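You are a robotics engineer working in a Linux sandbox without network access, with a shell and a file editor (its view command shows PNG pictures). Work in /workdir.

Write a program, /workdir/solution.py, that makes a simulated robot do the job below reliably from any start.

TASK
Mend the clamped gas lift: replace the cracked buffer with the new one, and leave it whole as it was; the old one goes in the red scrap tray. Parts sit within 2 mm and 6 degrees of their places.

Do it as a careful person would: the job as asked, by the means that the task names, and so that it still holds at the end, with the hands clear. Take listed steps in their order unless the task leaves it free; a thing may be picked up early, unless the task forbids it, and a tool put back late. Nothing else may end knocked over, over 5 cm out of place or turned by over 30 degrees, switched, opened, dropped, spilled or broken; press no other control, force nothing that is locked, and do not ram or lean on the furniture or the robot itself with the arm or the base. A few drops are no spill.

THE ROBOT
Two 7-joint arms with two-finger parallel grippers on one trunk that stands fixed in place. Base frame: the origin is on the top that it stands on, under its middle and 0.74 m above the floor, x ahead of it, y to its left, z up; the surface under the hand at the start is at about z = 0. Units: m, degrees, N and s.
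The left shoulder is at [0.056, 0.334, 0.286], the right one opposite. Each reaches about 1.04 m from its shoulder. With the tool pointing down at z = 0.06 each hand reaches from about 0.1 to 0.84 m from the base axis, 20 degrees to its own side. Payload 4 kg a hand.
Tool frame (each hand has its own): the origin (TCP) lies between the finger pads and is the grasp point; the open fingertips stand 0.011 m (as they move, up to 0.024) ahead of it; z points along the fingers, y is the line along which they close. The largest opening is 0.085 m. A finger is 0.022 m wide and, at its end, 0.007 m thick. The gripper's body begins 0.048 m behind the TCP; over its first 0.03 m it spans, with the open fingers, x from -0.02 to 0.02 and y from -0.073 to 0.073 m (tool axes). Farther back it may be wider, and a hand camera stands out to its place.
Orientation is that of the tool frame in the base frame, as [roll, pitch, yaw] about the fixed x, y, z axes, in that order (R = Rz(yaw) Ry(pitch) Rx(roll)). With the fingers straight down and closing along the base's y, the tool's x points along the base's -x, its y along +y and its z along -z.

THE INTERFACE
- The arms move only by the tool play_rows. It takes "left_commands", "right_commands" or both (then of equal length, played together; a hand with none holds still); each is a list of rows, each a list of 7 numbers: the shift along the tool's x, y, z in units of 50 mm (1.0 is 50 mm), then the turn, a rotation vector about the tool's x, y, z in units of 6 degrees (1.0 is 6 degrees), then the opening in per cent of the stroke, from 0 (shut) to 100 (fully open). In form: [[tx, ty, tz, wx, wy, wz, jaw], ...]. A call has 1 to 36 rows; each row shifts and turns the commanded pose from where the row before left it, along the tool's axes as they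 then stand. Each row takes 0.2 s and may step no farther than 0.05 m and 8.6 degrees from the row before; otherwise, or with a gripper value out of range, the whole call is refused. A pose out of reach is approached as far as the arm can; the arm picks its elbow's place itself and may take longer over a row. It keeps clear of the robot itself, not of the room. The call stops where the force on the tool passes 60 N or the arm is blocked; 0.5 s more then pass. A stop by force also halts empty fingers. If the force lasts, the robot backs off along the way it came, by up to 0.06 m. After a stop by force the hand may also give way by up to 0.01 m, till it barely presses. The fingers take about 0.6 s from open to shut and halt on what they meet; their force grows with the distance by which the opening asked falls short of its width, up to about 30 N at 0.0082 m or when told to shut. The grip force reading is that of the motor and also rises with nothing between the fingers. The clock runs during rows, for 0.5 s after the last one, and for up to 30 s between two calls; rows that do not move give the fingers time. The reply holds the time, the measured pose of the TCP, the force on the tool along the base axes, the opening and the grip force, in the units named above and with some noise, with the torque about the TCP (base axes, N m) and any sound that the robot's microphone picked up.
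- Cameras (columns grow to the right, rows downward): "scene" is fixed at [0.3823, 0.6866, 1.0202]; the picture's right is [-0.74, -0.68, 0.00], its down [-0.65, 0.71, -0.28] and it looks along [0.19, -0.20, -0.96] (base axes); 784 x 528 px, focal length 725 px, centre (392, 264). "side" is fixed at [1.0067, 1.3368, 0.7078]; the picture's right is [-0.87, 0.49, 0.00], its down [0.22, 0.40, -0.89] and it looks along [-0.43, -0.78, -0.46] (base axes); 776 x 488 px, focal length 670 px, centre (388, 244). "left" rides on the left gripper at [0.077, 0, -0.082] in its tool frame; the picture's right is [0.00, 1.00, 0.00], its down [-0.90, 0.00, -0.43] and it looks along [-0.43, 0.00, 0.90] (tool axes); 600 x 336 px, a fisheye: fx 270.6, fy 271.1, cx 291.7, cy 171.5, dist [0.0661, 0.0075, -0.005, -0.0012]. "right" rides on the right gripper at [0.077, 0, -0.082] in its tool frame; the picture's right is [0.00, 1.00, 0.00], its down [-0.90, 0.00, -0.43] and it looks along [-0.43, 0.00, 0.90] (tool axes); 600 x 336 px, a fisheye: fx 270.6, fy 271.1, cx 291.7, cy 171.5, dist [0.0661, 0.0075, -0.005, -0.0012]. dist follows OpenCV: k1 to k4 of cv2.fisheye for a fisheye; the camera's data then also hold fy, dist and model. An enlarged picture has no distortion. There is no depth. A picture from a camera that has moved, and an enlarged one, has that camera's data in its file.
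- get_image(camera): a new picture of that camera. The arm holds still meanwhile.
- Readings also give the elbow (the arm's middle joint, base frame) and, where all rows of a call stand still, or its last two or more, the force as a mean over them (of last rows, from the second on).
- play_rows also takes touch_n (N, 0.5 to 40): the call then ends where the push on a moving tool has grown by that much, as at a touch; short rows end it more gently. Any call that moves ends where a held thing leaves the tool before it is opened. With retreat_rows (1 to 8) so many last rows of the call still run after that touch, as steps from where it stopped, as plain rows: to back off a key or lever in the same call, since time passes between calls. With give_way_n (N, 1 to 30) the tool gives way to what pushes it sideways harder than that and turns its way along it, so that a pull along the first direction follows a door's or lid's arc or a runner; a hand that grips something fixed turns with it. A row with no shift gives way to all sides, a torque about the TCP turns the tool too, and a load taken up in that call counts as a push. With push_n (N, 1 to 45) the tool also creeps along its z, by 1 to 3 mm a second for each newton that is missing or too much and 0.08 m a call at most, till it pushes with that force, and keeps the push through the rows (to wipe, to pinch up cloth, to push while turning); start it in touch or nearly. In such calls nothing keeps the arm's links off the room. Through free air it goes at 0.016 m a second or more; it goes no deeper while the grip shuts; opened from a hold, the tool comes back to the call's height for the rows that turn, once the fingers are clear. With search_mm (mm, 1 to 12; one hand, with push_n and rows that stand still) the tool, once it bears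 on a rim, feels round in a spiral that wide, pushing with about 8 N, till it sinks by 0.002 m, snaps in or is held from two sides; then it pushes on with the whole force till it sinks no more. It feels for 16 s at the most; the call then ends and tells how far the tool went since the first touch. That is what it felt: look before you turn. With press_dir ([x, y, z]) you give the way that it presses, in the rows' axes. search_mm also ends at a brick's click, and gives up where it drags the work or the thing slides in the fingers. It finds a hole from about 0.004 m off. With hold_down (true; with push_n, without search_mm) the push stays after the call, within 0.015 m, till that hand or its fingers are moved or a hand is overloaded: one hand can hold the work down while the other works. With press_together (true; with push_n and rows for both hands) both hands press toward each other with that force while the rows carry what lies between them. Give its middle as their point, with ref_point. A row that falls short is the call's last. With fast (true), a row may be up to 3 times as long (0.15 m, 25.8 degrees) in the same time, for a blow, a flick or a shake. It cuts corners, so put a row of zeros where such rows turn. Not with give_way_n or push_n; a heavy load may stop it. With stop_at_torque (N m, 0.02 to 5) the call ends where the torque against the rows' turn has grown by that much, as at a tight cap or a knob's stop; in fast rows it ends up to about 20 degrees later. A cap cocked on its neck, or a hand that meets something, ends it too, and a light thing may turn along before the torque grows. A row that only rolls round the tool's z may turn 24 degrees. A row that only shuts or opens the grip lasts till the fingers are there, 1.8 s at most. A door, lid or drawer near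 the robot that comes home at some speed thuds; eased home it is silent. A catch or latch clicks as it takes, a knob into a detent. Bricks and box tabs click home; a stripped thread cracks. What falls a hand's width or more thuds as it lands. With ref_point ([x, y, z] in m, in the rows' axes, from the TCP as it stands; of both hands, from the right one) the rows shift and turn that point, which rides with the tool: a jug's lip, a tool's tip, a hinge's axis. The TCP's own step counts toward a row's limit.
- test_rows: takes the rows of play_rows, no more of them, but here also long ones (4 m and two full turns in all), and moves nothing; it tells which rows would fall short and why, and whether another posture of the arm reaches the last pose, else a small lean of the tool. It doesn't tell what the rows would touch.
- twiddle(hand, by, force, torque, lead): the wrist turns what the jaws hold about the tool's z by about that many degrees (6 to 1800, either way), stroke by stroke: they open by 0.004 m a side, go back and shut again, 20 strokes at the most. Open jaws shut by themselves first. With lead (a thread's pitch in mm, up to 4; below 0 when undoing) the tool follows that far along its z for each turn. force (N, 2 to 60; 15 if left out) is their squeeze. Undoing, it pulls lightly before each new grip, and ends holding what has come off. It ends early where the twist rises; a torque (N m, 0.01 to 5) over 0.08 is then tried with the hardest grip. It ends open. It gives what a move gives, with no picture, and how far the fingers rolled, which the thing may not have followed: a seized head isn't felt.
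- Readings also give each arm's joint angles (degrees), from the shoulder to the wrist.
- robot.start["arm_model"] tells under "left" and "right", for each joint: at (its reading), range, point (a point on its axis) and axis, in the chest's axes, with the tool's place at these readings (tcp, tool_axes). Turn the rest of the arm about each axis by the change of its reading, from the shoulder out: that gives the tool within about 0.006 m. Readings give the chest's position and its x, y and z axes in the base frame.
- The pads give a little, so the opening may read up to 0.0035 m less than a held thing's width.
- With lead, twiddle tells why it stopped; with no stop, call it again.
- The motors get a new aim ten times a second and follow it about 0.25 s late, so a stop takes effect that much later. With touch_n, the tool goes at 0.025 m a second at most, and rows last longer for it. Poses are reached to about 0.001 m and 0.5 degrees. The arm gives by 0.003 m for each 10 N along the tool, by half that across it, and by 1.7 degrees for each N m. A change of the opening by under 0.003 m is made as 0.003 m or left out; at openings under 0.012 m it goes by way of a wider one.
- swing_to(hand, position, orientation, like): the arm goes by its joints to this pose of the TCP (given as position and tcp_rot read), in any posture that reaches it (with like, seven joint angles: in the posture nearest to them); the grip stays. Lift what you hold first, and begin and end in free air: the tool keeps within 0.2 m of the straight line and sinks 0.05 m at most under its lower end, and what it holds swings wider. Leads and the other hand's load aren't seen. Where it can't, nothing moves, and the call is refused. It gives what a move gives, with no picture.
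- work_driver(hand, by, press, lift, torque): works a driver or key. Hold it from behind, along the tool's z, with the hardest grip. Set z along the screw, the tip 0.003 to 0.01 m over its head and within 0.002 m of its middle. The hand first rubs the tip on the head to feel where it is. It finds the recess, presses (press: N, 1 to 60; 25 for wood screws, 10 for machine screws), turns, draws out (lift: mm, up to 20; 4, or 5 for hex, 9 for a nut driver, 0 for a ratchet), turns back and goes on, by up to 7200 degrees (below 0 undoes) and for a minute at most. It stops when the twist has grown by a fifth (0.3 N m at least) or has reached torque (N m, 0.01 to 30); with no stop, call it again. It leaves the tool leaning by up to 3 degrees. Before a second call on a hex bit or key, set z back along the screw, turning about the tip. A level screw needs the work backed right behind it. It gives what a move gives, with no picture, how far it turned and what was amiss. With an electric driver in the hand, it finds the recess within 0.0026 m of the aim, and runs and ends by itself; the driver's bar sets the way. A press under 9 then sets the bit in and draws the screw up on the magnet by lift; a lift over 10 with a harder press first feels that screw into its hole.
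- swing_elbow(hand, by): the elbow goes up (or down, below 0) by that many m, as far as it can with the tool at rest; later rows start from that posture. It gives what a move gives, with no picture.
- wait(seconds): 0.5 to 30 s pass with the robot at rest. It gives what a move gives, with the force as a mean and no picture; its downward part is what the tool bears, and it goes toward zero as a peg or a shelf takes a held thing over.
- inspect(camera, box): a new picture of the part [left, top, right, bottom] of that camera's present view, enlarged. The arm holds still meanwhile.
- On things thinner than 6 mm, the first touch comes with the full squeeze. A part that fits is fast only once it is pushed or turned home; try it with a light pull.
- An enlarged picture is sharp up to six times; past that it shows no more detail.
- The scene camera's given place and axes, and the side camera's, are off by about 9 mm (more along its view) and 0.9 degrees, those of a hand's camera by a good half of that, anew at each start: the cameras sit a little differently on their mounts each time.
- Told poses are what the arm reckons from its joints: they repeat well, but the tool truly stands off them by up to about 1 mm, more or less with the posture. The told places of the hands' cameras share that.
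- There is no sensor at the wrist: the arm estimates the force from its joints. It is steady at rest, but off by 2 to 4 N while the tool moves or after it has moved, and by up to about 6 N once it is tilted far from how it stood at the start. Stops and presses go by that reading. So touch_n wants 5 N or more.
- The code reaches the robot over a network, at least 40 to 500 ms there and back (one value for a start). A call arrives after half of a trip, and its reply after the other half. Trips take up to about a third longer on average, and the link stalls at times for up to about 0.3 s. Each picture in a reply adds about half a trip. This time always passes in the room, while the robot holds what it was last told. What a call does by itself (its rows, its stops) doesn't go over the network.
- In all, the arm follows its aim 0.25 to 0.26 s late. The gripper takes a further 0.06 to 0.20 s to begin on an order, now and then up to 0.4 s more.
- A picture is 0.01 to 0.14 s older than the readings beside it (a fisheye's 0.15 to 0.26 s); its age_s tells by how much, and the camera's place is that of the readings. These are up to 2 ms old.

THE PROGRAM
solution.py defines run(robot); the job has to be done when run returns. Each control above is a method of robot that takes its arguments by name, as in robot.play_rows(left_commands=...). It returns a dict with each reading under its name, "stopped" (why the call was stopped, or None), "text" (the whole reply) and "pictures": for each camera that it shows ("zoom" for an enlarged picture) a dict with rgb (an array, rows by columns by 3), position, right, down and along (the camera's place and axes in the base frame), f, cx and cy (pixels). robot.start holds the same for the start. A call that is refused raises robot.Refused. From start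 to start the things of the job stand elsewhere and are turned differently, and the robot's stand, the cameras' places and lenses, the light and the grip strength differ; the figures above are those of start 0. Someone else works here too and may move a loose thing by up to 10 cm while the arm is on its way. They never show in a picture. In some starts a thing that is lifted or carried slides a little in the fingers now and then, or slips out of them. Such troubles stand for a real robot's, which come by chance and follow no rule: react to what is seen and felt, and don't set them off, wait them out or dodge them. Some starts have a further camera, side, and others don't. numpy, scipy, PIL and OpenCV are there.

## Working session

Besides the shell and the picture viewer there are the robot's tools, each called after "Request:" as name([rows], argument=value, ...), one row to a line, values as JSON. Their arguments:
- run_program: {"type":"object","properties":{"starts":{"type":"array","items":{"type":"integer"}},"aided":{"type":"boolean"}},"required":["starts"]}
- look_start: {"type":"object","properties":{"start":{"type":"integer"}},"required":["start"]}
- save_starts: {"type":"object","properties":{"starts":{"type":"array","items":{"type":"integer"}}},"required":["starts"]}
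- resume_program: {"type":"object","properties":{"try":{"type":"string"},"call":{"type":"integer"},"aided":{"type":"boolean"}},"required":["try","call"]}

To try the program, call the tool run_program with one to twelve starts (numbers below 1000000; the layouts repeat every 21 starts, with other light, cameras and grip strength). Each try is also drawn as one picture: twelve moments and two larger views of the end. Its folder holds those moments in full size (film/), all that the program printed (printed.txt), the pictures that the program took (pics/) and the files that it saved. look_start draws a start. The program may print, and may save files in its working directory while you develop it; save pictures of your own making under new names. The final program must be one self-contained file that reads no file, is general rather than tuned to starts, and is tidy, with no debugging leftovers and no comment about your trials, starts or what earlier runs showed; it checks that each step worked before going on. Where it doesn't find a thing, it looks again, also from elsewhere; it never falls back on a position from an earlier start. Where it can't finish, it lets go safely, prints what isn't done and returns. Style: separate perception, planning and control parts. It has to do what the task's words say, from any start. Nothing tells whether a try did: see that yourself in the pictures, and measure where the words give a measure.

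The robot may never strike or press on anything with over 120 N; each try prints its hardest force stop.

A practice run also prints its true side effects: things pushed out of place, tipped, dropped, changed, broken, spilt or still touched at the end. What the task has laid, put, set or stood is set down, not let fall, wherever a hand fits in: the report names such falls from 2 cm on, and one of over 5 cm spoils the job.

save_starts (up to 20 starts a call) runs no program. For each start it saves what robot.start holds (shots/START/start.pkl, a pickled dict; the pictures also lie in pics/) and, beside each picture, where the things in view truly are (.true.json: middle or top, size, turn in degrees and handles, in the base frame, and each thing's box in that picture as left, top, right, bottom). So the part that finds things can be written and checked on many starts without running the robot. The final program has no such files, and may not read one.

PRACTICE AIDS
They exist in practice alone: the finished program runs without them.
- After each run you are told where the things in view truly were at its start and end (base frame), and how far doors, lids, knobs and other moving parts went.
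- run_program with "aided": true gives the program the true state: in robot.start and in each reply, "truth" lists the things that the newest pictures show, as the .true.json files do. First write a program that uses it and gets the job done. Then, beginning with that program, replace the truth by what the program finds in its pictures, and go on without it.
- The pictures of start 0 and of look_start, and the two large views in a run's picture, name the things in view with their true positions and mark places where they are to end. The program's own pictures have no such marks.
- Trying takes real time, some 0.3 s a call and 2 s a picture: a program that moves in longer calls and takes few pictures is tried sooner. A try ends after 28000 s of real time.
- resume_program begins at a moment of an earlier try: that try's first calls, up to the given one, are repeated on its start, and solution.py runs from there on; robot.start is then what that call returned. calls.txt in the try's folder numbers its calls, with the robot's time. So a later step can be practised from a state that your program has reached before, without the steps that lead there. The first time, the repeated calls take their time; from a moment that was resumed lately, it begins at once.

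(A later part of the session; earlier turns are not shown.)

```bash
cd /workdir; cat dev/p2_perception.py
```

```text
# =============================================================================
# Perception: cameras, edge fitting, colour search and the map of the bench
# =============================================================================

GOOD_FIT = 0.36
GOOD_MATCH = 0.25


def tones(rgb):
    """Colour as log(red / green), log(blue / green) and log(green), so that light only adds to it."""
    logs = np.log(rgb.astype(np.float32) + 8)
    return np.stack([logs[..., 0] - logs[..., 1], logs[..., 2] - logs[..., 1], logs[..., 1]], axis=-1)


def likeness(seen, tone):
    """From 1 to 0: how near the tones `seen` are to `tone`, both taken against the bench's."""
    spread = max(0.12, 0.33 * np.hypot(tone[0], tone[1]))
    return np.exp(-0.5 * (((seen - tone) / [spread, spread, 0.55]) ** 2).sum(axis=-1))


def sample(image, pixels):
    """The image at these (column, row) positions; zero outside it."""
    grid = np.asarray(pixels, np.float32).reshape(-1, pixels.shape[-2], 2)
    return cv2.remap(image, grid, None, cv2.INTER_LINEAR).reshape(*pixels.shape[:-1], -1)


def picture_axes(picture):
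    return np.column_stack([picture["right"], picture["down"], picture["along"]])


class View:
    """A picture with the pose of its camera."""

    def __init__(self, picture, position=None, axes=None):
        self.rgb = np.ascontiguousarray(picture["rgb"])
        self.position = np.array(picture["position"], float) if position is None else position
        self.axes = picture_axes(picture) if axes is None else axes
        self.focal = np.array([picture["f"], picture.get("fy", picture["f"])], float)
        self.centre = np.array([picture["cx"], picture["cy"]], float)
        self.fisheye = np.array(picture["dist"], float) if picture.get("model") == "fisheye" else None
        self.size = np.array(self.rgb.shape[1::-1])
        self._edges = {}

    def project(self, points):
        local = (np.asarray(points) - self.position) @ self.axes
        if self.fisheye is None:
            return local[..., :2] / np.maximum(local[..., 2:], 1e-4) * self.focal + self.centre
        radius = np.maximum(np.linalg.norm(local[..., :2], axis=-1, keepdims=True), 1e-9)
        angle = np.arctan2(radius, local[..., 2:])
        bent = angle * np.polyval([*self.fisheye[::-1], 1], np.minimum(angle, 1.4) ** 2)
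        return local[..., :2] * bent / radius * self.focal + self.centre

    def point_at(self, pixel, z):
        """The point at height z that shows at this pixel."""
        ray = (pixel - self.centre) / self.focal
        if self.fisheye is not None:
            ray = cv2.fisheye.undistortPoints(ray.reshape(1, 1, 2), np.eye(3), self.fisheye)[0, 0]
        ray = self.axes @ [*ray, 1]
        return self.position + ray * (z - self.position[2]) / ray[2]

    def contains(self, pixels):
        return ((pixels > 2) & (pixels < self.size - 3)).all(axis=-1)

    def pixels_per_m(self, point):
        return self.focal[0] / np.linalg.norm(point - self.position)

    def tones_at(self, points):
        return tones(sample(cv2.GaussianBlur(self.rgb, (0, 0), 0.7), self.project(points)))

    def edge_field(self, blur):
        """Per pixel, the edge's strength (0 to 1) times the cosine and sine of twice its normal's angle."""
        blur = round(blur, 1)
        if blur not in self._edges:
            logs = cv2.GaussianBlur(np.log(self.rgb.astype(np.float32) + 20), (0, 0), blur)
            dx = cv2.Sobel(logs, -1, 1, 0, scale=0.31 * blur)
            dy = cv2.Sobel(logs, -1, 0, 1, scale=0.31 * blur)
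            xx, yy, xy = (np.einsum("ijk,ijk->ij", a, b) for a, b in ((dx, dx), (dy, dy), (dx, dy)))
            contrast = np.sqrt(xx + yy) + 1e-6
            self._edges[blur] = np.dstack([xx - yy, 2 * xy]) / (contrast * (contrast + 0.15))[..., None]
        return self._edges[blur]


@dataclass
class Shot:
    """A picture of the hand's camera and where the TCP was meanwhile."""

    picture: dict
    tcp: np.ndarray


class Mount:
    """Where the camera sits on the hand."""

    OFFSET = np.array([0.077, 0.0, -0.0815])
    AXES = np.array([[0, 1, 0], [-0.9028, 0, -0.4301], [-0.4301, 0, 0.9028]]).T

    def __init__(self, shift=np.zeros(3), twist=np.zeros(3)):
        self.offset, self.twist = self.OFFSET + shift, twist
        self.axes = self.AXES @ Rotation.from_rotvec(twist).as_matrix()

    def tool_axes(self, shot):
        return picture_axes(shot.picture) @ self.AXES.T

    def view(self, shot, tool=None):
        tool = self.tool_axes(shot) if tool is None else tool
        return View(shot.picture, shot.tcp + tool @ self.offset, tool @ self.axes)

    def clear_sight(self, shot, points, margin):
        """Which points show ahead of the fingers and of a load that stands `margin` out from their middle."""
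        sight = (points - shot.tcp) @ self.tool_axes(shot) - self.offset
        return sight[..., 0] * (0.028 - self.offset[2]) > (margin - self.offset[0]) * sight[..., 2]


def expected_edges(view, solid, origin, axes, spacing):
    """A solid's edge points that show in the view, from its origin, and their directions as in `edge_field`."""
    points, tangents = solid.edges(np.linalg.solve(axes, view.position - origin), spacing)
    points, tangents = points @ axes.T, tangents @ axes.T
    pixels = view.project(origin + points)
    along = view.project(origin + points + 0.1 * MM * tangents) - pixels
    angle = 2 * np.arctan2(along[:, 1], along[:, 0])
    inside = view.contains(pixels)
    return points[inside], -np.column_stack([np.cos(angle), np.sin(angle)])[inside]


def fit_solid(view, solid, guess, reach, depth=0.0, axes=np.eye(3)):
    """Lay a solid's edges on those of the picture, within `reach` sideways and `depth` in height.

    Returns the solid's origin and the fit's score, from 0 to 1.
    """
    origin, score = np.array(guess, float), 0.0
    top = axes @ UP * solid.height
    step = max(reach / 14, 0.3 * MM)
    across, deep = int(np.ceil(reach / step)), int(np.ceil(depth / step / 4))
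    for _ in range(25):
        points, directions = expected_edges(view, solid, origin, axes, max(MM, 2 * step))
        if len(points) < 20:
            return origin, 0.0
        sight = origin + top - view.position
        steps = np.mgrid[-across:across + 1, -across:across + 1, -deep:deep + 1].reshape(3, -1).T
        trials = origin + step * (steps * [1, 1, 0] + 4 * steps[:, 2:] * sight / sight[2])
        field = view.edge_field(max(1.0, 0.6 * step * view.pixels_per_m(origin + top)))
        found = sample(field, view.project(trials[:, None] + points))
        scores = np.maximum((found * directions).sum(axis=-1), 0).mean(axis=-1)
        best = scores.argmax()
        origin, score = trials[best], float(scores[best])
        if across > 2 or np.abs(steps[best]).max() < 2:
            if step < 0.06 * MM:
                break
            step *= 0.55
        across, deep = 2, 2 * min(deep, 1)
    return origin, score


def fit_grasp(mount, shot, part, grasp, opening):
    """How the part lies in the fingers, found from how it lay before. Returns that and the fit's score."""
    tool = facing(0, grasp.lean)
    view = mount.view(Shot(shot.picture, np.zeros(3)), tool)
    pivot = UP * max(part.pinch, 0)
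    squash = np.diag([1, (opening + 0.3 * MM) / part.width if part.soft else 1, 1])

    def fit(tilt, middle, reach):
        axes = Rotation.from_euler("y", tilt, degrees=True).as_matrix() @ squash
        depth = 0 if part.soft and reach < 5 * MM else reach  # a squashed part's size tells little of its distance
        origin, score = fit_solid(view, part.solid, middle - axes @ pivot, reach, depth, axes)
        return score, tilt, origin + axes @ pivot, origin

    def merit(trial):
        return trial[0] - (0.015 if part.thin else 0.006) * min(abs(trial[1]), 6)

    middle = tool @ grasp.origin + pivot
    best = fit(0.0, middle, 2 * MM)
    if best[0] < 1.25 * GOOD_FIT:
        slid = max((fit(tilt, middle, 8 * MM) for tilt in np.arange(-24.0, 25, 4)), key=merit)
        best = slid if merit(slid) > merit(best) + 0.04 else best
    for step in (3.0, 3.0, 1.5, 0.7, 0.3):
        best = max([best] + [fit(best[1] + turn, best[2], 0.9 * MM) for turn in (-step, step)], key=merit)
    score, tilt, _, origin = best
    return Grasp(tool.T @ origin * [1, 0, 1], grasp.lean + tilt), score


def calibrate(shots, solid, origin):
    """The camera's mount and the solid's place from shots all round it; its height is taken as given.

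    Returns those and the largest misfit of a shot.
    """
    unknown = np.r_[np.zeros(6), origin[:2]]
    mark = UP * (solid.height - 0.02)

    def seen_from(shot, values):
        view = Mount(values[:3], values[3:6]).view(shot)
        return view.axes.T @ (at_height(values[6:], origin[2]) + mark - view.position)

    def misfits(values, sights):
        errors = np.array([seen_from(shot, values) for shot in shots]) - sights
        rays = sights / np.linalg.norm(sights, axis=1)[:, None]
        return errors - 0.8 * rays * (errors * rays).sum(axis=1)[:, None]

    def residuals(values, sights):
        return np.r_[misfits(values, sights).ravel() / (0.2 * MM), values[:3] / (5 * MM), values[3:6] / 0.008]

    for reach in (18 * MM, 3 * MM, 1 * MM):
        views = [Mount(unknown[:3], unknown[3:6]).view(shot) for shot in shots]
        fits = [fit_solid(view, solid, at_height(unknown[6:], origin[2]), reach, reach)[0] for view in views]
        sights = np.array([view.axes.T @ (fit + mark - view.position) for view, fit in zip(views, fits)])
        unknown = least_squares(residuals, unknown, args=(sights,), x_scale=MM, loss="soft_l1", f_scale=2).x
    worst = np.linalg.norm(misfits(unknown, sights), axis=1).max()
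    return Mount(unknown[:3], unknown[3:6]), at_height(unknown[6:], origin[2]), worst


def spot_lift(view):
    """Rough places of what looks like a red cap on a black sleeve, the likeliest first."""
    picture = tones(cv2.GaussianBlur(view.rgb, (0, 0), 0.7))
    usual = np.median(picture.reshape(-1, 3), axis=0)
    red = (picture[..., 0] - usual[0] > 0.55).astype(np.uint8)
    count, _, stats, centres = cv2.connectedComponentsWithStats(red)
    found = []
    for i in range(1, count):
        top = view.point_at(centres[i], CAP_TOP - 0.012)
        size = np.sqrt(stats[i, cv2.CC_STAT_AREA] * 4 / np.pi) / view.pixels_per_m(top)
        if top[2] > view.position[2] or not 0.016 < size < 0.040 or flat_distance(top, SHOULDER) > 0.85:
            continue
        sleeve = np.vstack([circle(top, 0.020, 0.145)] + [circle(top, 0.01, z, 6) for z in (0.05, 0.07, 0.09)])
        dark = np.mean(view.tones_at(sleeve)[:, 2] < usual[2] - 0.3)
        if dark > 0.7:
            found.append((dark, at_height(top, 0.0)))
    return [place for _, place in sorted(found, key=lambda item: -item[0])]


class Bench:
    """A map of the bench round the lift: which cells are bare, as far as the pictures showed."""

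    CELL = 0.002
    LOW = 0.035   # what isn't bare is taken to be this high
    SLOPE = 1.5   # wide areas that aren't bench may rise this steeply, as the leaflet does

    def __init__(self, lift):
        offsets = np.mgrid[-250:150, -250:150].transpose(1, 2, 0) * self.CELL
        self.cells = np.dstack([offsets + lift[:2], np.full(offsets.shape[:2], lift[2])])
        self.bare = np.zeros(offsets.shape[:2], bool)
        self.z = lift[2]
        self.tone = None

    def shadow(self, eye, place, radius, height):
        """The cells that an upright cylinder covers or hides from `eye`."""
        hidden = np.zeros_like(self.bare)
        for z in np.linspace(0, height, 2 + int(height / 0.02)):
            scale = (eye[2] - self.z) / (eye[2] - self.z - z)
            hidden |= flat_distance(self.cells, eye[:2] + (place[:2] - eye[:2]) * scale) < radius * scale
        return hidden

    def learn_tone(self, view, seen):
        """Take the bench's colour from the blue that fills much of a view."""
        colours = view.tones_at(self.cells)[seen]
        blueness = colours[:, 1] - colours[:, 0]
        self.tone = np.median(colours[blueness > np.percentile(blueness, 85) - 0.06], axis=0)

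    def update(self, view, seen):
        """Enter a view. A steep look overrules what was known; a slanting one can only show cells bare."""
        colours = view.tones_at(self.cells) - self.tone
        red, blue, light = np.moveaxis(colours, -1, 0)
        bare = (np.hypot(red, blue) < 0.13) & (np.abs(blue - red) < 0.1) & (np.abs(light) < 0.7)
        bare = cv2.medianBlur(bare.astype(np.uint8), 3).astype(bool)
        steep = flat_distance(self.cells, view.position) < 0.62 * (view.position[2] - self.z)
        self.bare[seen & steep] = False
        self.bare |= bare & seen

    def mark(self, place, radius, bare):
        self.bare[flat_distance(self.cells, place) < radius] = bare

    def distance_from(self, cells):
        return cv2.distanceTransform((~cells).astype(np.uint8), cv2.DIST_L2, 5) * self.CELL

    def beyond(self):
        """The wide areas that aren't bench: the floor, the leaflet and what wasn't seen."""
        return self.distance_from(self.distance_from(self.bare) > 0.07) < 0.07

    def lies_beyond(self, points):
        rows, columns = np.round((points - self.cells[0, 0])[:, :2] / self.CELL).astype(int).T
        return self.beyond()[rows, columns]

    def heights(self):
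        return np.where(self.bare, 0.0, np.maximum(self.LOW, self.SLOPE * self.distance_from(~self.beyond())))

    def match(self, view, seen, tone, z, inside, around):
        """For each cell, by how much more the shape `inside` has the tone at height z than its border `around`."""
        alike = likeness(view.tones_at(self.cells + z * UP) - self.tone, tone).astype(np.float32) * seen
        means, shares = [], []
        for kernel in (inside, around):
            kernel = (kernel / kernel.sum()).astype(np.float32)
            shares.append(cv2.filter2D(seen.astype(np.float32), -1, kernel, borderType=cv2.BORDER_CONSTANT))
            means.append(cv2.filter2D(alike, -1, kernel, borderType=cv2.BORDER_CONSTANT) / (shares[-1] + 1e-3))
        return (means[0] - means[1]) * np.minimum(1, np.minimum(*shares) / 0.5)

    def find_part(self, view, seen, part, level=0.0):
        """Rough places of round patches with the part's colour and size, `level` above the bench, and their scores."""
        radius, z = part.solid.radius, level + 0.8 * part.solid.height
        distance = np.hypot(*np.mgrid[-22:23, -22:23]) * self.CELL
        inside = (distance < radius - MM) & (distance > 0.35 * radius)
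        around = (distance > radius + 3 * MM) & (distance < radius + 9 * MM)
        scores = self.match(view, seen, part.tone, z, inside, around)
        scores -= 0.4 * self.match(view, seen, (0, 0, 0), z, inside, around)
        scores[self.distance_from(~self.beyond()) > 0.005] = 0
        peaks = (scores == cv2.dilate(scores, np.ones((9, 9), np.uint8))) & (scores > GOOD_MATCH)
        return list(zip(self.cells[peaks] + level * UP, scores[peaks]))

    def find_tray(self, view, seen):
        """The likeliest place of the tray and the score of that find."""
        offsets = np.mgrid[-48:49, -48:49].transpose(1, 2, 0) * self.CELL
        finds = []
        for turn in np.arange(0, 180, 10):
            out = Tray(np.zeros(3), turn).outside(offsets)
            scores = self.match(view, seen, TRAY_TONE, 0.8 * TRAY_RIM, (out < 0) & (out > -0.02),
                                (out > 0.002) & (out < 0.014))
            cell = np.unravel_index(scores.argmax(), scores.shape)
            finds.append((Tray(self.cells[cell].copy(), turn), scores[cell]))
        return max(finds, key=lambda find: find[1])
```

```bash
cd /workdir; cat dev/p3_planning.py dev/p4_control.py
```

```text
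# =============================================================================
# Planning: reach, room for the hand, places to stand parts on
# =============================================================================

TRAVEL = 0.207      # height of the TCP at which the fingers pass over everything
SWING_SAG = 0.058   # the hand may sink this much while the arm changes its posture
AMPLE_ROOM = 0.012
LEANING_TURN = 1650  # lean times turn off the arm's plane, beyond which the wrist swings too wide


def bearing(place):
    return np.degrees(np.arctan2(place[1] - SHOULDER[1], place[0] - SHOULDER[0]))


def easy_yaw(place):
    """The yaw that keeps the camera on the robot's side and the wrist off its stop."""
    return bearing(place) - 22


def outward(place):
    return at_height(place - SHOULDER, 0.0) / flat_distance(place, SHOULDER)


def wrist_of(tcp, yaw, lean):
    return tcp - facing(yaw, lean)[:, 2] * WRIST_TO_TCP


def within_reach(tcp, yaw, lean):
    """The pose drawn back towards the shoulder as far as the arm's length asks."""
    tcp = np.array(tcp, float)
    while np.linalg.norm(wrist_of(tcp, yaw, lean) - SHOULDER) > UPPER_ARM + FOREARM - 0.012:
        tcp -= 0.002 * outward(tcp)
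    return tcp


def comfortable(tcp, yaw, lean):
    """Whether the arm holds this pose with its elbow up, neither stretched nor folded, and its wrist bent."""
    span = wrist_of(tcp, yaw, lean) - SHOULDER
    length = np.linalg.norm(span)
    if not 0.30 < length < UPPER_ARM + FOREARM - 0.012:
        return False
    dip = np.arccos((length ** 2 + FOREARM ** 2 - UPPER_ARM ** 2) / (2 * length * FOREARM))
    pitch = np.arcsin(span[2] / length) - dip
    ahead = outward(span + SHOULDER)
    forearm, fingers = np.cos(pitch) * ahead + np.sin(pitch) * UP, facing(yaw, lean)[:, 2]
    return forearm @ fingers < np.cos(np.radians(14)) and fingers @ ahead < forearm @ ahead


def room_for_hand(obstacles, tcp, yaw, lean, opening):
    """The hand's least distance from the obstacles' tops; negative where it would run into one."""
    if len(obstacles) == 0:
        return np.inf
    x, y, z = ((obstacles - tcp) @ facing(yaw, lean)).T[..., None]
    x_from, x_to, y_from, y_to, front = hand_boxes(opening).T
    gaps = np.stack([np.maximum(x_from - x, x - x_to), np.maximum(y_from - abs(y), abs(y) - y_to), z - front])
    return (np.linalg.norm(np.maximum(gaps, 0), axis=0) + np.minimum(gaps.max(axis=0), 0)).min()


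def fits(obstacles, tcp, yaw, lean, opening):
    """Whether the hand can take this pose without winding up the wrist or touching anything."""
    return (easy_yaw(tcp) - 310 < yaw < easy_yaw(tcp) + 2 and comfortable(tcp, yaw, lean)
            and room_for_hand(obstacles, tcp, yaw, lean, opening) > -0.002)


def plan_hand(obstacles, place, grasps, opening):
    """The grasp and yaw with which the hand fits best at a place. Returns them and the room left."""
    near = obstacles[flat_distance(obstacles, place) < 0.14]
    options = []
    for rank, grasp in enumerate(grasps):
        for turn in range(0, 310, 15):
            yaw = easy_yaw(place) - turn
            tcp = grasp.tcp_for(place, yaw)
            if abs((yaw - bearing(place)) * grasp.lean) < LEANING_TURN and comfortable(tcp, yaw, grasp.lean):
                room = min(room_for_hand(near, tcp, yaw, grasp.lean, opening), AMPLE_ROOM)
                options.append((room - 0.004 * rank - 4e-6 * turn, grasp, yaw, room))
                if room == AMPLE_ROOM:
                    break
    if not options:
        return None, None, -np.inf
    return max(options, key=lambda option: option[0])[1:]


def plan_parking(bench, obstacles, part, grasp, keep_from, other_hand):
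    """A bare place to stand the part on, and the yaw for that.

    Places are the better, the more room they have, and the farther they are from the
    bench's edges and from the points in `keep_from`.
    """
    cells = bench.cells[::3, ::3]
    room = bench.distance_from(~bench.bare)[::3, ::3] - part.solid.radius
    inland = bench.distance_from(bench.beyond())[::3, ::3]
    apart = np.min([flat_distance(cells, point) for point in keep_from], axis=0)
    radius = flat_distance(cells, SHOULDER)
    merit = (np.minimum(room, 0.034) + 0.3 * np.minimum(inland, 0.07) + 0.25 * np.minimum(apart, 0.14)
             - 0.1 * np.maximum(radius - 0.58, 0) + (-0.01 if part.solid is SLEEVE else 0.01) * radius)
    usable = (room > 0.008) & (radius > 0.37) & (radius < 0.68) & (flat_distance(cells, other_hand) > 0.23)
    plans = []
    for _ in range(25):
        if not usable.any():
            break
        place = cells[np.unravel_index(np.where(usable, merit, -1).argmax(), merit.shape)].copy()
        _, yaw, left = plan_hand(obstacles, place, [grasp], part.opening)
        plans.append((left, place, yaw))
        if left >= 0.7 * AMPLE_ROOM:
            break
        usable &= flat_distance(cells, place) > 0.02
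    left, place, yaw = max(plans, key=lambda plan: plan[0], default=(-1, None, None))
    if left < 0:
        raise Failure(f"there is no free place for the {part.name}")
    return place, yaw


def lookouts(lift, around=None):
    """Poses (TCP, yaw) from which the bench shows, those over `around` first."""
    ahead = outward(lift)
    poses = [] if around is None else [(at_height(around + shift * ahead, 0.26), 0) for shift in (0.04, -0.06)]
    poses += [(at_height(lift - back * ahead, z), turn)
              for turn in (0, 180, 90) for back, z in ((0.0, 0.24), (0.14, 0.32), (0.27, 0.32))]
    return [(within_reach(tcp, 0, 0), easy_yaw(tcp) - turn) for tcp, turn in poses]


# =============================================================================
# Control: the left arm, its fingers and its camera
# =============================================================================

class Dropped(Setback):
    """The load has left the fingers."""


class Arm:
    """Moves the left hand and keeps account of the pose that it is told to hold."""

    def __init__(self, robot):
        self.robot = robot
        self.reply = robot.start
        self.lens = robot.start["pictures"]["left"]
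        self.opening = min(self.width, FULL_OPENING)
        self.load_width = None
        self._aim_where_it_is()

    @property
    def position(self):
        return np.array(self.reply["left_position"], float)

    @property
    def axes(self):
        return Rotation.from_euler("xyz", self.reply["left_tcp_rot"], degrees=True).as_matrix()

    @property
    def width(self):
        return self.reply["left_gripper_width"]

    @property
    def loaded(self):
        return self.load_width is not None

    @property
    def push(self):
        """How hard the hand presses down."""
        return self.reply["left_force"][2]

    def heard(self, *sounds):
        lines = [line for line in self.reply["text"].splitlines() if line.startswith("heard")]
        return any(sound in line for sound in sounds for line in lines)

    def _aim_where_it_is(self):
        self.aim, self.aim_axes, self.drift = self.position, self.axes, np.zeros(3)
        across, fingers = self.aim_axes[:, 1], self.aim_axes[:, 2]
        yaw = np.degrees(np.arctan2(-across[0], across[1]))
        wound = bearing(self.aim) - 176 - self.reply["left_joint angles"][6]
        self.yaw = yaw + 360 * round((wound - yaw) / 360)
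        self.lean = np.degrees(np.arcsin(fingers @ np.cross(across, UP)))

    def _play(self, rows, **options):
        """Play rows; tells whether they ran to their end."""
        for first in range(0, len(rows), 36):
            self.reply = self.robot.play_rows(left_commands=rows[first:first + 36], **options)
            if self.reply["stopped"]:
                self._aim_where_it_is()
            if self.loaded and (not self.grips(self.load_width) or "left the tool" in (self.reply["stopped"] or "")):
                self.load_width = None
                raise Dropped("it left the fingers")
            if self.reply["stopped"]:
                return False
        return True

    def _row(self, shift=(0, 0, 0), turn=(0, 0, 0)):
        return [*(float(s) / 0.05 for s in shift), *(float(t) / 6 for t in turn), 100 * self.opening / FULL_OPENING]

    def move(self, position=None, yaw=None, lean=None, opening=None, step=0.04, rest=0, **options):
        """Move the aim along a straight line; tells whether nothing stopped it."""
        position = self.aim if position is None else np.array(position, float)
        start = np.array([self.yaw, self.lean])
        end = np.array([self.yaw if yaw is None else yaw, self.lean if lean is None else lean])
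        self.opening = self.opening if opening is None else float(opening)
        mismatch = np.degrees(Rotation.from_matrix(self.aim_axes.T @ facing(*start)).magnitude())
        count = int(np.ceil(max(np.linalg.norm(position - self.aim) / step, np.linalg.norm(end - start) / 7, 1)))
        targets = [facing(*start)] * int(mismatch > 1) + [facing(*angles) for angles in
                                                       np.linspace(start, end, count + 1)[1:]]
        rows, shift = [], (position - self.aim - self.drift) / len(targets)
        for target in targets:
            turn = Rotation.from_matrix(self.aim_axes.T @ target).as_rotvec(degrees=True)
            turn *= min(1, 8.4 / max(np.linalg.norm(turn), 1e-9))
            rows.append(self._row(self.aim_axes.T @ shift, turn))
            self.aim_axes = self.aim_axes @ Rotation.from_rotvec(turn, degrees=True).as_matrix()
        self.aim, self.drift, (self.yaw, self.lean) = position, np.zeros(3), end
        return self._play(rows + [self._row()] * rest, **options)

    def go(self, position, yaw=None, lean=None, opening=None, step=0.04, rest=0):
        """Move through free air and make sure of arriving. The next move makes up for half of what is left."""
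        position = np.array(position, float)
        yaw, lean = self.yaw if yaw is None else yaw, self.lean if lean is None else lean
        for _ in range(3):
            if not self.move(position, yaw, lean, opening, step, rest):
                raise Setback("the arm was stopped on its way")
            askew = Rotation.from_matrix(self.aim_axes.T @ self.axes).as_rotvec(degrees=True)
            if np.linalg.norm(self.position - position) < 3 * MM and np.linalg.norm(askew) < 0.8:
                self.drift = (self.position - position) / 2
                self.aim_axes = self.aim_axes @ Rotation.from_rotvec(askew / 2, degrees=True).as_matrix()
                return
            self._play([self._row()] * 2)
            self._aim_where_it_is()
        raise Setback("the arm doesn't get to where it should")

    def rise(self, z, step=0.04):
        """Go straight up to this height, or as near it as the arm reaches."""
        if self.aim[2] < z - MM:
            self.go(within_reach(at_height(self.aim, z), self.yaw, self.lean), step=step)

    def settle(self, target, tolerance):
        """Come down on a point until it is met within `tolerance`, per axis. Tells what error is left."""
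        self.go(target + 0.007 * UP, step=0.006)
        allowance = -0.6 * self.drift
        for attempt in range(5):
            if attempt:
                self.move(target + allowance + 0.005 * UP, step=0.005)
            self.move(target + allowance, step=0.003, rest=1)
            error = target - self.position
            if (np.abs(error) < tolerance).all():
                break
            allowance += np.clip(0.7 * error, -1.5 * MM, 1.5 * MM)
        return error

    def lower(self, z, step=0.004, **options):
        """Aim straight down for this height. Tells how far above it the hand stays."""
        self.move(at_height(self.aim, z), step=step, rest=1, **options)
        return self.position[2] - z

    def get_past(self, z, probe):
        """Aim gently `probe` below a height at which the load may catch; tells whether it got past."""
        if self.position[2] > z + 0.008:
            self.lower(z + 0.003, step=0.006)
        self.lower(z - probe, step=0.002)
        return self.position[2] < z - 1.3 * MM

    def feel_height(self, expected):
        """The TCP's height where the hand, coming down, rests lightly on something near `expected`."""
        for z in expected + np.arange(3, -12, -3) * MM:
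            if self.lower(z, step=0.003) > 2.2 * MM:
                return self.position[2]
        raise Setback("the fingers feel nothing where they should")

    def grips(self, width):
        """Whether the fingers bear on something of about this width."""
        least = max(0.65 * width, self.opening + 0.7 * MM)
        return least < self.width < width + 1.5 * MM and self.reply["left_grasp_force"] > 1.2

    def grip(self, width, opening):
        """Close to this opening; tells whether something of that width is held."""
        self.opening = opening
        self._play([self._row()] * 6)
        self.load_width = width if self.grips(width) else None
        return self.loaded

    def release(self, opening):
        self.load_width = None
        self.opening = float(opening)
        self._play([self._row()] * 3)

    def swing(self, position, yaw, lean, joints):
        """Rise, and go over a position in the posture nearest to these joint angles."""
        z = self.aim[2] + SWING_SAG
        if not self.move(within_reach(at_height(self.aim, z), self.yaw, self.lean), step=0.02):
            raise Setback("the arm was stopped on its way")
        position = within_reach(at_height(position, z), yaw, lean)
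        angles = Rotation.from_matrix(facing(yaw, lean)).as_euler("xyz", degrees=True)
        try:
            self.reply = self.robot.swing_to(hand="left", position=[float(v) for v in position],
                                             orientation=[float(v) for v in angles],
                                             like=[float(v) for v in joints])
        except self.robot.Refused as refusal:
            raise Setback("the arm can't change its posture here") from refusal
        if self.reply["stopped"]:
            self._aim_where_it_is()
            raise Setback("the arm was stopped while changing its posture")
        self.aim, self.aim_axes, self.drift = position, facing(yaw, lean), np.zeros(3)
        self.yaw, self.lean = yaw, lean

    def regain_posture(self):
        """Bring elbow and wrist back to the middle of their ranges if they have strayed."""
        joints = self.reply["left_joint angles"]
        if abs(joints[2]) > 30 or joints[3] < 12 or abs(joints[4]) > 80 or joints[5] > 110:
            heading, yaw = bearing(self.aim), easy_yaw(self.aim)
            self.swing(self.aim, yaw, self.lean, [-heading, 45, 0, 70, 0, 65, heading - 176 - yaw])

    def wide_shot(self):
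        return Shot(self.robot.get_image(camera="left")["pictures"]["left"], self.position)

    def close_shot(self, mount, points):
        """An enlarged picture that takes in these points."""
        view = View(self.lens, self.position + self.axes @ mount.offset, self.axes @ mount.axes)
        pixels = view.project(points)
        side = np.clip(np.ptp(pixels, axis=0).max(), 100, view.size.min() - 2)
        corner = np.clip((pixels.min(axis=0) + pixels.max(axis=0) - side) / 2, 0, view.size - side - 1)
        box = [int(v) for v in (*corner, *(corner + side))]
        return Shot(self.robot.inspect(camera="left", box=box)["pictures"]["zoom"], self.position)
```

```bash
cd /workdir; sed -n 1,300p dev/p5_job.py
```

```text
# =============================================================================
# The job
# =============================================================================

ATTEMPTS = 6
CAP_LEAN = 12.0  # the cap is set down with the hand this upright, and rocks onto its rim


class Job:
    """The steps of the repair, each of which checks its result."""

    def __init__(self, robot):
        self.robot = robot
        self.arm = Arm(robot)
        self.mount = Mount()
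        self.parts = lift_parts()
        (self.cap, self.washer, self.sleeve, self.upper_race, self.cage, self.lower_race,
         self.old_buffer, self.new_buffer, self.laden_race) = self.parts
        self.lift = self.bench = self.tray = None
        self.held = self.grasp = None
        self.cap_is_fast = True

    # ---- looking ------------------------------------------------------------

    def close_look(self, solid, origin, margin, top=None):
        """An enlarged shot of where a solid is thought to be, or of its `top` m only."""
        bottom = origin[2] + (0 if top is None else max(0, solid.height - top))
        radius = solid.radius + margin
        points = np.vstack([circle(origin, radius, bottom), circle(origin, radius, origin[2] + solid.height)])
        return self.arm.close_shot(self.mount, points)

    def tall_things(self):
        """Place, radius and height of what stands high on the bench."""
        things = [(self.lift, 0.026, CAP_TOP) if self.sleeve.on_rod else (self.lift, 0.015, ROD_TOP)]
        if self.sleeve.place is not None:
            things.append((self.sleeve.place, SLEEVE.radius + 0.002, SLEEVE.height + LADEN_RACE.height))
        return things

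    def survey(self):
        """Take a wide shot and enter it in the map. Returns the view and the cells that it shows."""
        shot, bench = self.arm.wide_shot(), self.bench
        view = self.mount.view(shot)
        margin = 0.014 if self.held is None else self.held.solid.radius + 0.012
        seen = view.contains(view.project(bench.cells)) & self.mount.clear_sight(shot, bench.cells, margin)
        seen &= flat_distance(bench.cells, view.position) < 1.3 * view.position[2]
        hidden = [bench.shadow(view.position, *thing) for thing in self.tall_things()]
        if bench.tone is None:
            bench.learn_tone(view, seen & ~hidden[0])
        bench.update(view, seen & ~np.any(hidden, axis=0))
        return view, seen & ~hidden[0]

    def obstacles(self, *but):
        """The tops of all that the hand must keep clear of, but for the given parts."""
        bench = self.bench
        heights = bench.heights()
        if self.tray is not None:
            heights[self.tray.outside(bench.cells) < -0.010] = 0
        for place, radius, height in self.tall_things():
            heights[flat_distance(bench.cells, place) < radius] = height
        for part in but:
            heights[flat_distance(bench.cells, part.place) < part.solid.radius + 0.004] = 0
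        return (bench.cells + heights[..., None] * UP)[heights > 0]

    def find_lift(self):
        """Find the lift in the room's pictures, then from close by with the hand's camera."""
        arm, shape = self.arm, outer_shape(self.parts[:3])
        pictures, home = self.robot.start["pictures"], np.array(self.robot.start["left_position"])
        for turn in (0, 25, -20):
            if turn:
                aside = Rotation.from_euler("z", turn, degrees=True).apply(home - SHOULDER) + SHOULDER
                arm.go(aside, easy_yaw(aside), 0)
                pictures = {name: self.robot.get_image(camera=name)["pictures"][name] for name in ("left", "scene")}
            views = [View(pictures[name]) for name in ("left", "scene", "side") if name in pictures]
            for guess in [guess for view in views for guess in spot_lift(view)]:
                back = within_reach(at_height(guess - 0.03 * outward(guess), 0.25), 0, 0)
                arm.go(back, easy_yaw(guess), 0, FULL_OPENING, rest=2)
                for place in spot_lift(self.mount.view(arm.wide_shot())):
                    view = self.mount.view(self.close_look(shape, place, 0.02, top=0.05))
                    origin, score = fit_solid(view, shape, place, 0.015, 0.015)
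                    if score > 0.8 * GOOD_FIT:
                        return view.point_at(view.project(origin + CAP_TOP * UP), CAP_TOP) * [1, 1, 0]
        raise Failure("the gas lift wasn't found")

    def gauge_lift(self):
        """Place the lift and the camera's mount exactly: by shots from four sides and a touch on the cap."""
        arm, shape = self.arm, outer_shape(self.parts[:3])
        for _ in range(3):
            lift, shots = self.find_lift(), []
            for back, z, turn in ((0.04, 0.25, 0), (0, 0.212, 270), (0.03, 0.215, 270), (0, 0.212, 180),
                                  (0, 0.212, 90), (0, 0.212, 0)):
                tcp = within_reach(at_height(lift - back * outward(lift), z), 0, 0)
                arm.go(tcp, easy_yaw(lift) - turn, rest=2)
                shots.append(self.close_look(shape, lift, 0.014, top=0.04))
            mount, lift, misfit = calibrate(shots, shape, lift)
            if misfit < MM:
                break
        else:
            raise Failure("the pictures of the lift don't agree")
        arm.go(at_height(lift, TRAVEL), opening=0)
        lift[2] = arm.feel_height(CAP_TOP + SHUT_FINGERTIP) - SHUT_FINGERTIP - CAP_TOP
        self.mount = Mount(mount.offset - Mount.OFFSET - lift[2] * UP, mount.twist)
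        self.lift = lift
        arm.rise(TRAVEL)

    def map_bench(self):
        """Map the bench from above and note where the tray and the new buffer are."""
        self.bench = Bench(self.lift)
        surveys = []
        for tcp, yaw in lookouts(self.lift)[2::-1]:
            self.arm.go(tcp, yaw, 0, FULL_OPENING, rest=2)
            surveys.append(self.survey())
        tray, score = max((self.bench.find_tray(view, seen) for view, seen in surveys), key=lambda find: find[1])
        self.tray = tray if score > GOOD_MATCH else None
        finds = [find for view, seen in surveys for find in self.bench.find_part(view, seen, self.new_buffer)]
        self.new_buffer.place = max(finds, key=lambda find: find[1], default=(None,))[0]

    def search_poses(self, place):
        """Take the hand over a place and then over the whole bench, yielding a survey at each stop."""
        if place is not None:
            self.travel(place + 0.015 * outward(place), easy_yaw(place), self.upright_lean())
            yield self.survey()
        for tcp, yaw in lookouts(self.lift, place):
            self.arm.rise(TRAVEL)
            self.arm.go(tcp, yaw, 0, rest=2)
            yield self.survey()

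    def find_tray(self):
        """Find the tray, and see it again from right above."""
        for _ in range(3):
            known = None if self.tray is None else self.tray.middle
            for view, seen in self.search_poses(known):
                tray, score = self.bench.find_tray(view, seen)
                if score > 1.6 * GOOD_MATCH:
                    self.tray = tray
                    if known is not None and flat_distance(known, tray.middle) < 0.012:
                        return
                    break
        raise Failure("the scrap tray wasn't found")

    def floor_at(self, place):
        """The height of what a part would stand on there: the bench or the tray's floor."""
        in_tray = self.tray is not None and self.tray.outside(place) < 0
        return self.bench.z + (TRAY_FLOOR if in_tray else 0.0)

    def is_on_stand(self, part):
        return part.stand is not None and part.place[2] > self.floor_at(part.place) + 0.7 * part.stand.solid.height

    def locate(self, part):
        """Find a part that is off the rod, and end with the hand over it."""
        others = [other.place for other in self.parts if other not in (part, part.stand) and other.place is not None]
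        for _ in range(3):
            known = part.place
            for view, seen in self.search_poses(known):
                finds = [find for level in part.levels for find in self.bench.find_part(view, seen, part, level)]
                finds.sort(key=lambda find: (0 if known is None else flat_distance(find[0], known)) - find[1])
                places = [place for place, _ in finds if all(flat_distance(place, other) > 0.012 for other in others)]
                if known is not None and flat_distance(known, self.arm.position) < 0.04:
                    places.insert(0, known)
                looks = (self.recognise(part, place) for place in places[:4])
                place = next((origin for origin in looks if origin is not None), None)
                if place is not None:
                    break
            else:
                break
            part.place = place
            if self.is_on_stand(part):
                part.stand.place = at_height(place, self.floor_at(place))
            if flat_distance(place, self.arm.position) < 0.04:
                top = place[2] + part.solid.height - self.bench.z
                self.bench.bare |= self.bench.shadow(view.position, place, part.solid.radius + 0.003, top)
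                self.bench.mark(place, part.solid.radius + MM, bare=False)
                return place
        raise Missing(f"the {part.name} wasn't found")

    def recognise(self, part, place):
        """Where exactly the part stands, if it is what a close look at this place shows."""
        solid = part.solid
        view = self.mount.view(self.close_look(solid, place, 0.010, top=0.05))
        top = view.project(place + solid.height * UP)
        guesses = [view.point_at(top, self.bench.z + level + solid.height) for level in part.levels]
        guesses = [at_height(guess, self.floor_at(guess) + level) for guess, level in zip(guesses, part.levels)]
        origin, score = max((fit_solid(view, solid, guess, 0.009) for guess in guesses), key=lambda fit: fit[1])
        if score < 1.25 * GOOD_FIT:
            raised = fit_solid(view, solid, guesses[0] + 0.006 * UP, 0.012, 0.008)
            if raised[1] > score + 0.08 and raised[0][2] > guesses[0][2] + 1.5 * MM:
                origin, score = raised
        tone = np.median(view.tones_at(solid.top_face(origin)), axis=0) - self.bench.tone
        unlike = {other: np.linalg.norm((tone - other.tone) * [1, 1, 0.4]) for other in self.parts}
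        return origin if score > GOOD_FIT and unlike[part] < min(unlike.values()) + 0.15 else None

    def shows_on_seat(self, part):
        """Look from where the hand is whether the part is on the rod, where it belongs."""
        seat = self.seat_of(part)
        view = self.mount.view(self.close_look(part.solid, seat, 0.008, top=0.04))
        origin, score = fit_solid(view, part.solid, seat, 1.5 * MM)
        return score > 0.85 * GOOD_FIT and flat_distance(origin, seat) < 1.6 * MM

    def is_on_seat(self, part):
        self.travel(self.lift, easy_yaw(self.lift), 0, FULL_OPENING)
        return self.shows_on_seat(part)

    def check_grasp(self):
        """Look how the held part lies in the fingers now."""
        arm, part = self.arm, self.held
        origin = arm.position + arm.axes @ self.grasp.origin
        shot = self.close_look(part.solid, origin, 0.007)
        grasp, score = fit_grasp(self.mount, shot, part, self.grasp, arm.width)
        if score < GOOD_FIT:
            raise Setback(f"the {part.name} doesn't lie as it should in the fingers")
        self.grasp = grasp

    # ---- moving -------------------------------------------------------------

    def seat_of(self, part):
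        loose = CAP_TRAVEL if part is self.cap and not self.cap_is_fast else 0
        return self.lift + (part.seat + loose) * UP

    def upright_lean(self):
        return 0 if self.held is None else self.grasp.lean

    def travel_height(self):
        """The TCP's height at which the hand and its load pass over the lift."""
        if self.held is None:
            return TRAVEL
        return max(TRAVEL, self.grasp.tcp_for(self.lift + (ROD_TOP + 0.014) * UP, 0)[2])

    def travel(self, place, yaw, lean, opening=None):
        """Rise and go over a place."""
        z = self.travel_height()
        self.arm.rise(z)
        self.arm.go(within_reach(at_height(place, z), yaw, lean), yaw, lean, opening, rest=2)

    def close_on(self, part, grasp):
        """Close the fingers and make sure that it is the part which they hold."""
        arm = self.arm
        if not arm.grip(part.width, part.squeeze) or (not part.soft and arm.width < 0.895 * part.width):
            arm.release(part.opening)
            raise Setback(f"the fingers didn't close on the {part.name}")
        self.held, self.grasp = part, grasp

    def let_go(self):
        self.arm.release(self.held.opening)
        self.held = self.grasp = None

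    def take_off(self, part):
        """Grip the topmost part and draw it off the rod."""
        arm, yaw = self.arm, easy_yaw(self.lift)
        grasp = planned_grasp(part, part.pinch, part.lean)
        tcp = grasp.tcp_for(self.seat_of(part), yaw)
        self.travel(tcp, yaw, grasp.lean, part.opening)
        arm.settle(tcp, [1.2 * MM, 1.2 * MM, 0.7 * MM])
        self.close_on(part, grasp)
        if part is self.upper_race:
            arm.rise(tcp[2] + ROD_TOP - 0.003 - part.seat, step=0.006)
            if not self.shows_on_seat(self.cage):
                arm.lower(tcp[2] + MM)
                raise Setback(f"the {self.cage.name} clings to the {part.name}")
        arm.rise(self.travel_height(), step=0.006)
        part.on_rod = False

    def pull_cap(self, attempt):
        """Pull the cap off. The hand leans out and the elbow goes aside, where the arm is strongest."""
        arm, heading = self.arm, bearing(self.lift)
        grasp, yaw = planned_grasp(self.cap, 0.0007, 38 if attempt else 30), heading - 36
        tcp = grasp.tcp_for(self.lift + self.cap.seat * UP, yaw)
        self.travel(tcp, yaw, grasp.lean, self.cap.opening)
        arm.swing(tcp, yaw, grasp.lean, [-42 - heading, 60, -75, 82, 55, 50, -165])
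        arm.settle(tcp, [1.2 * MM, 1.2 * MM, 0.7 * MM])
        self.close_on(self.cap, grasp)
        arm.move(arm.aim + 0.045 * UP, step=0.002)
        if arm.position[2] < tcp[2] + 0.02:
            arm.move(arm.position)
            self.let_go()
            raise Setback("the cap doesn't come off")
        self.cap.on_rod = self.cap_is_fast = False
        self.grasp = Grasp(grasp.origin, CAP_LEAN)
        arm.go(arm.aim, lean=CAP_LEAN)
        arm.regain_posture()

    def set_down(self, place, yaw):
        """Take the held part to this place, lower it until it rests, or the fingertips on the floor, and let go."""
        arm, part, grasp = self.arm, self.held, self.grasp
        tcp = grasp.tcp_for(place, yaw)
        lowest_finger = (facing(yaw, grasp.lean) @ [0.011, 0, fingertip(part.width)])[2]
        rest = max(tcp[2], self.floor_at(place) - lowest_finger)
        self.travel(tcp, yaw, grasp.lean)
        arm.go(at_height(tcp, rest + 0.036), yaw, grasp.lean)
        if arm.lower(rest - 2 * MM, step=0.005, touch_n=14) > 0.009:
            raise Setback(f"something is in the way under the {part.name}")
        part.place = place
        self.let_go()
        self.bench.mark(place, part.solid.radius + MM, bare=False)
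        arm.rise(rest + 0.03, step=0.015)

    def park(self):
        """Rest the held part on its stand if it has one and there is room, else on the bench."""
        part, stand = self.held, self.held.stand
        if stand is not None:
            with suppress(Missing):
                place = self.locate(stand) + stand.solid.height * UP
```

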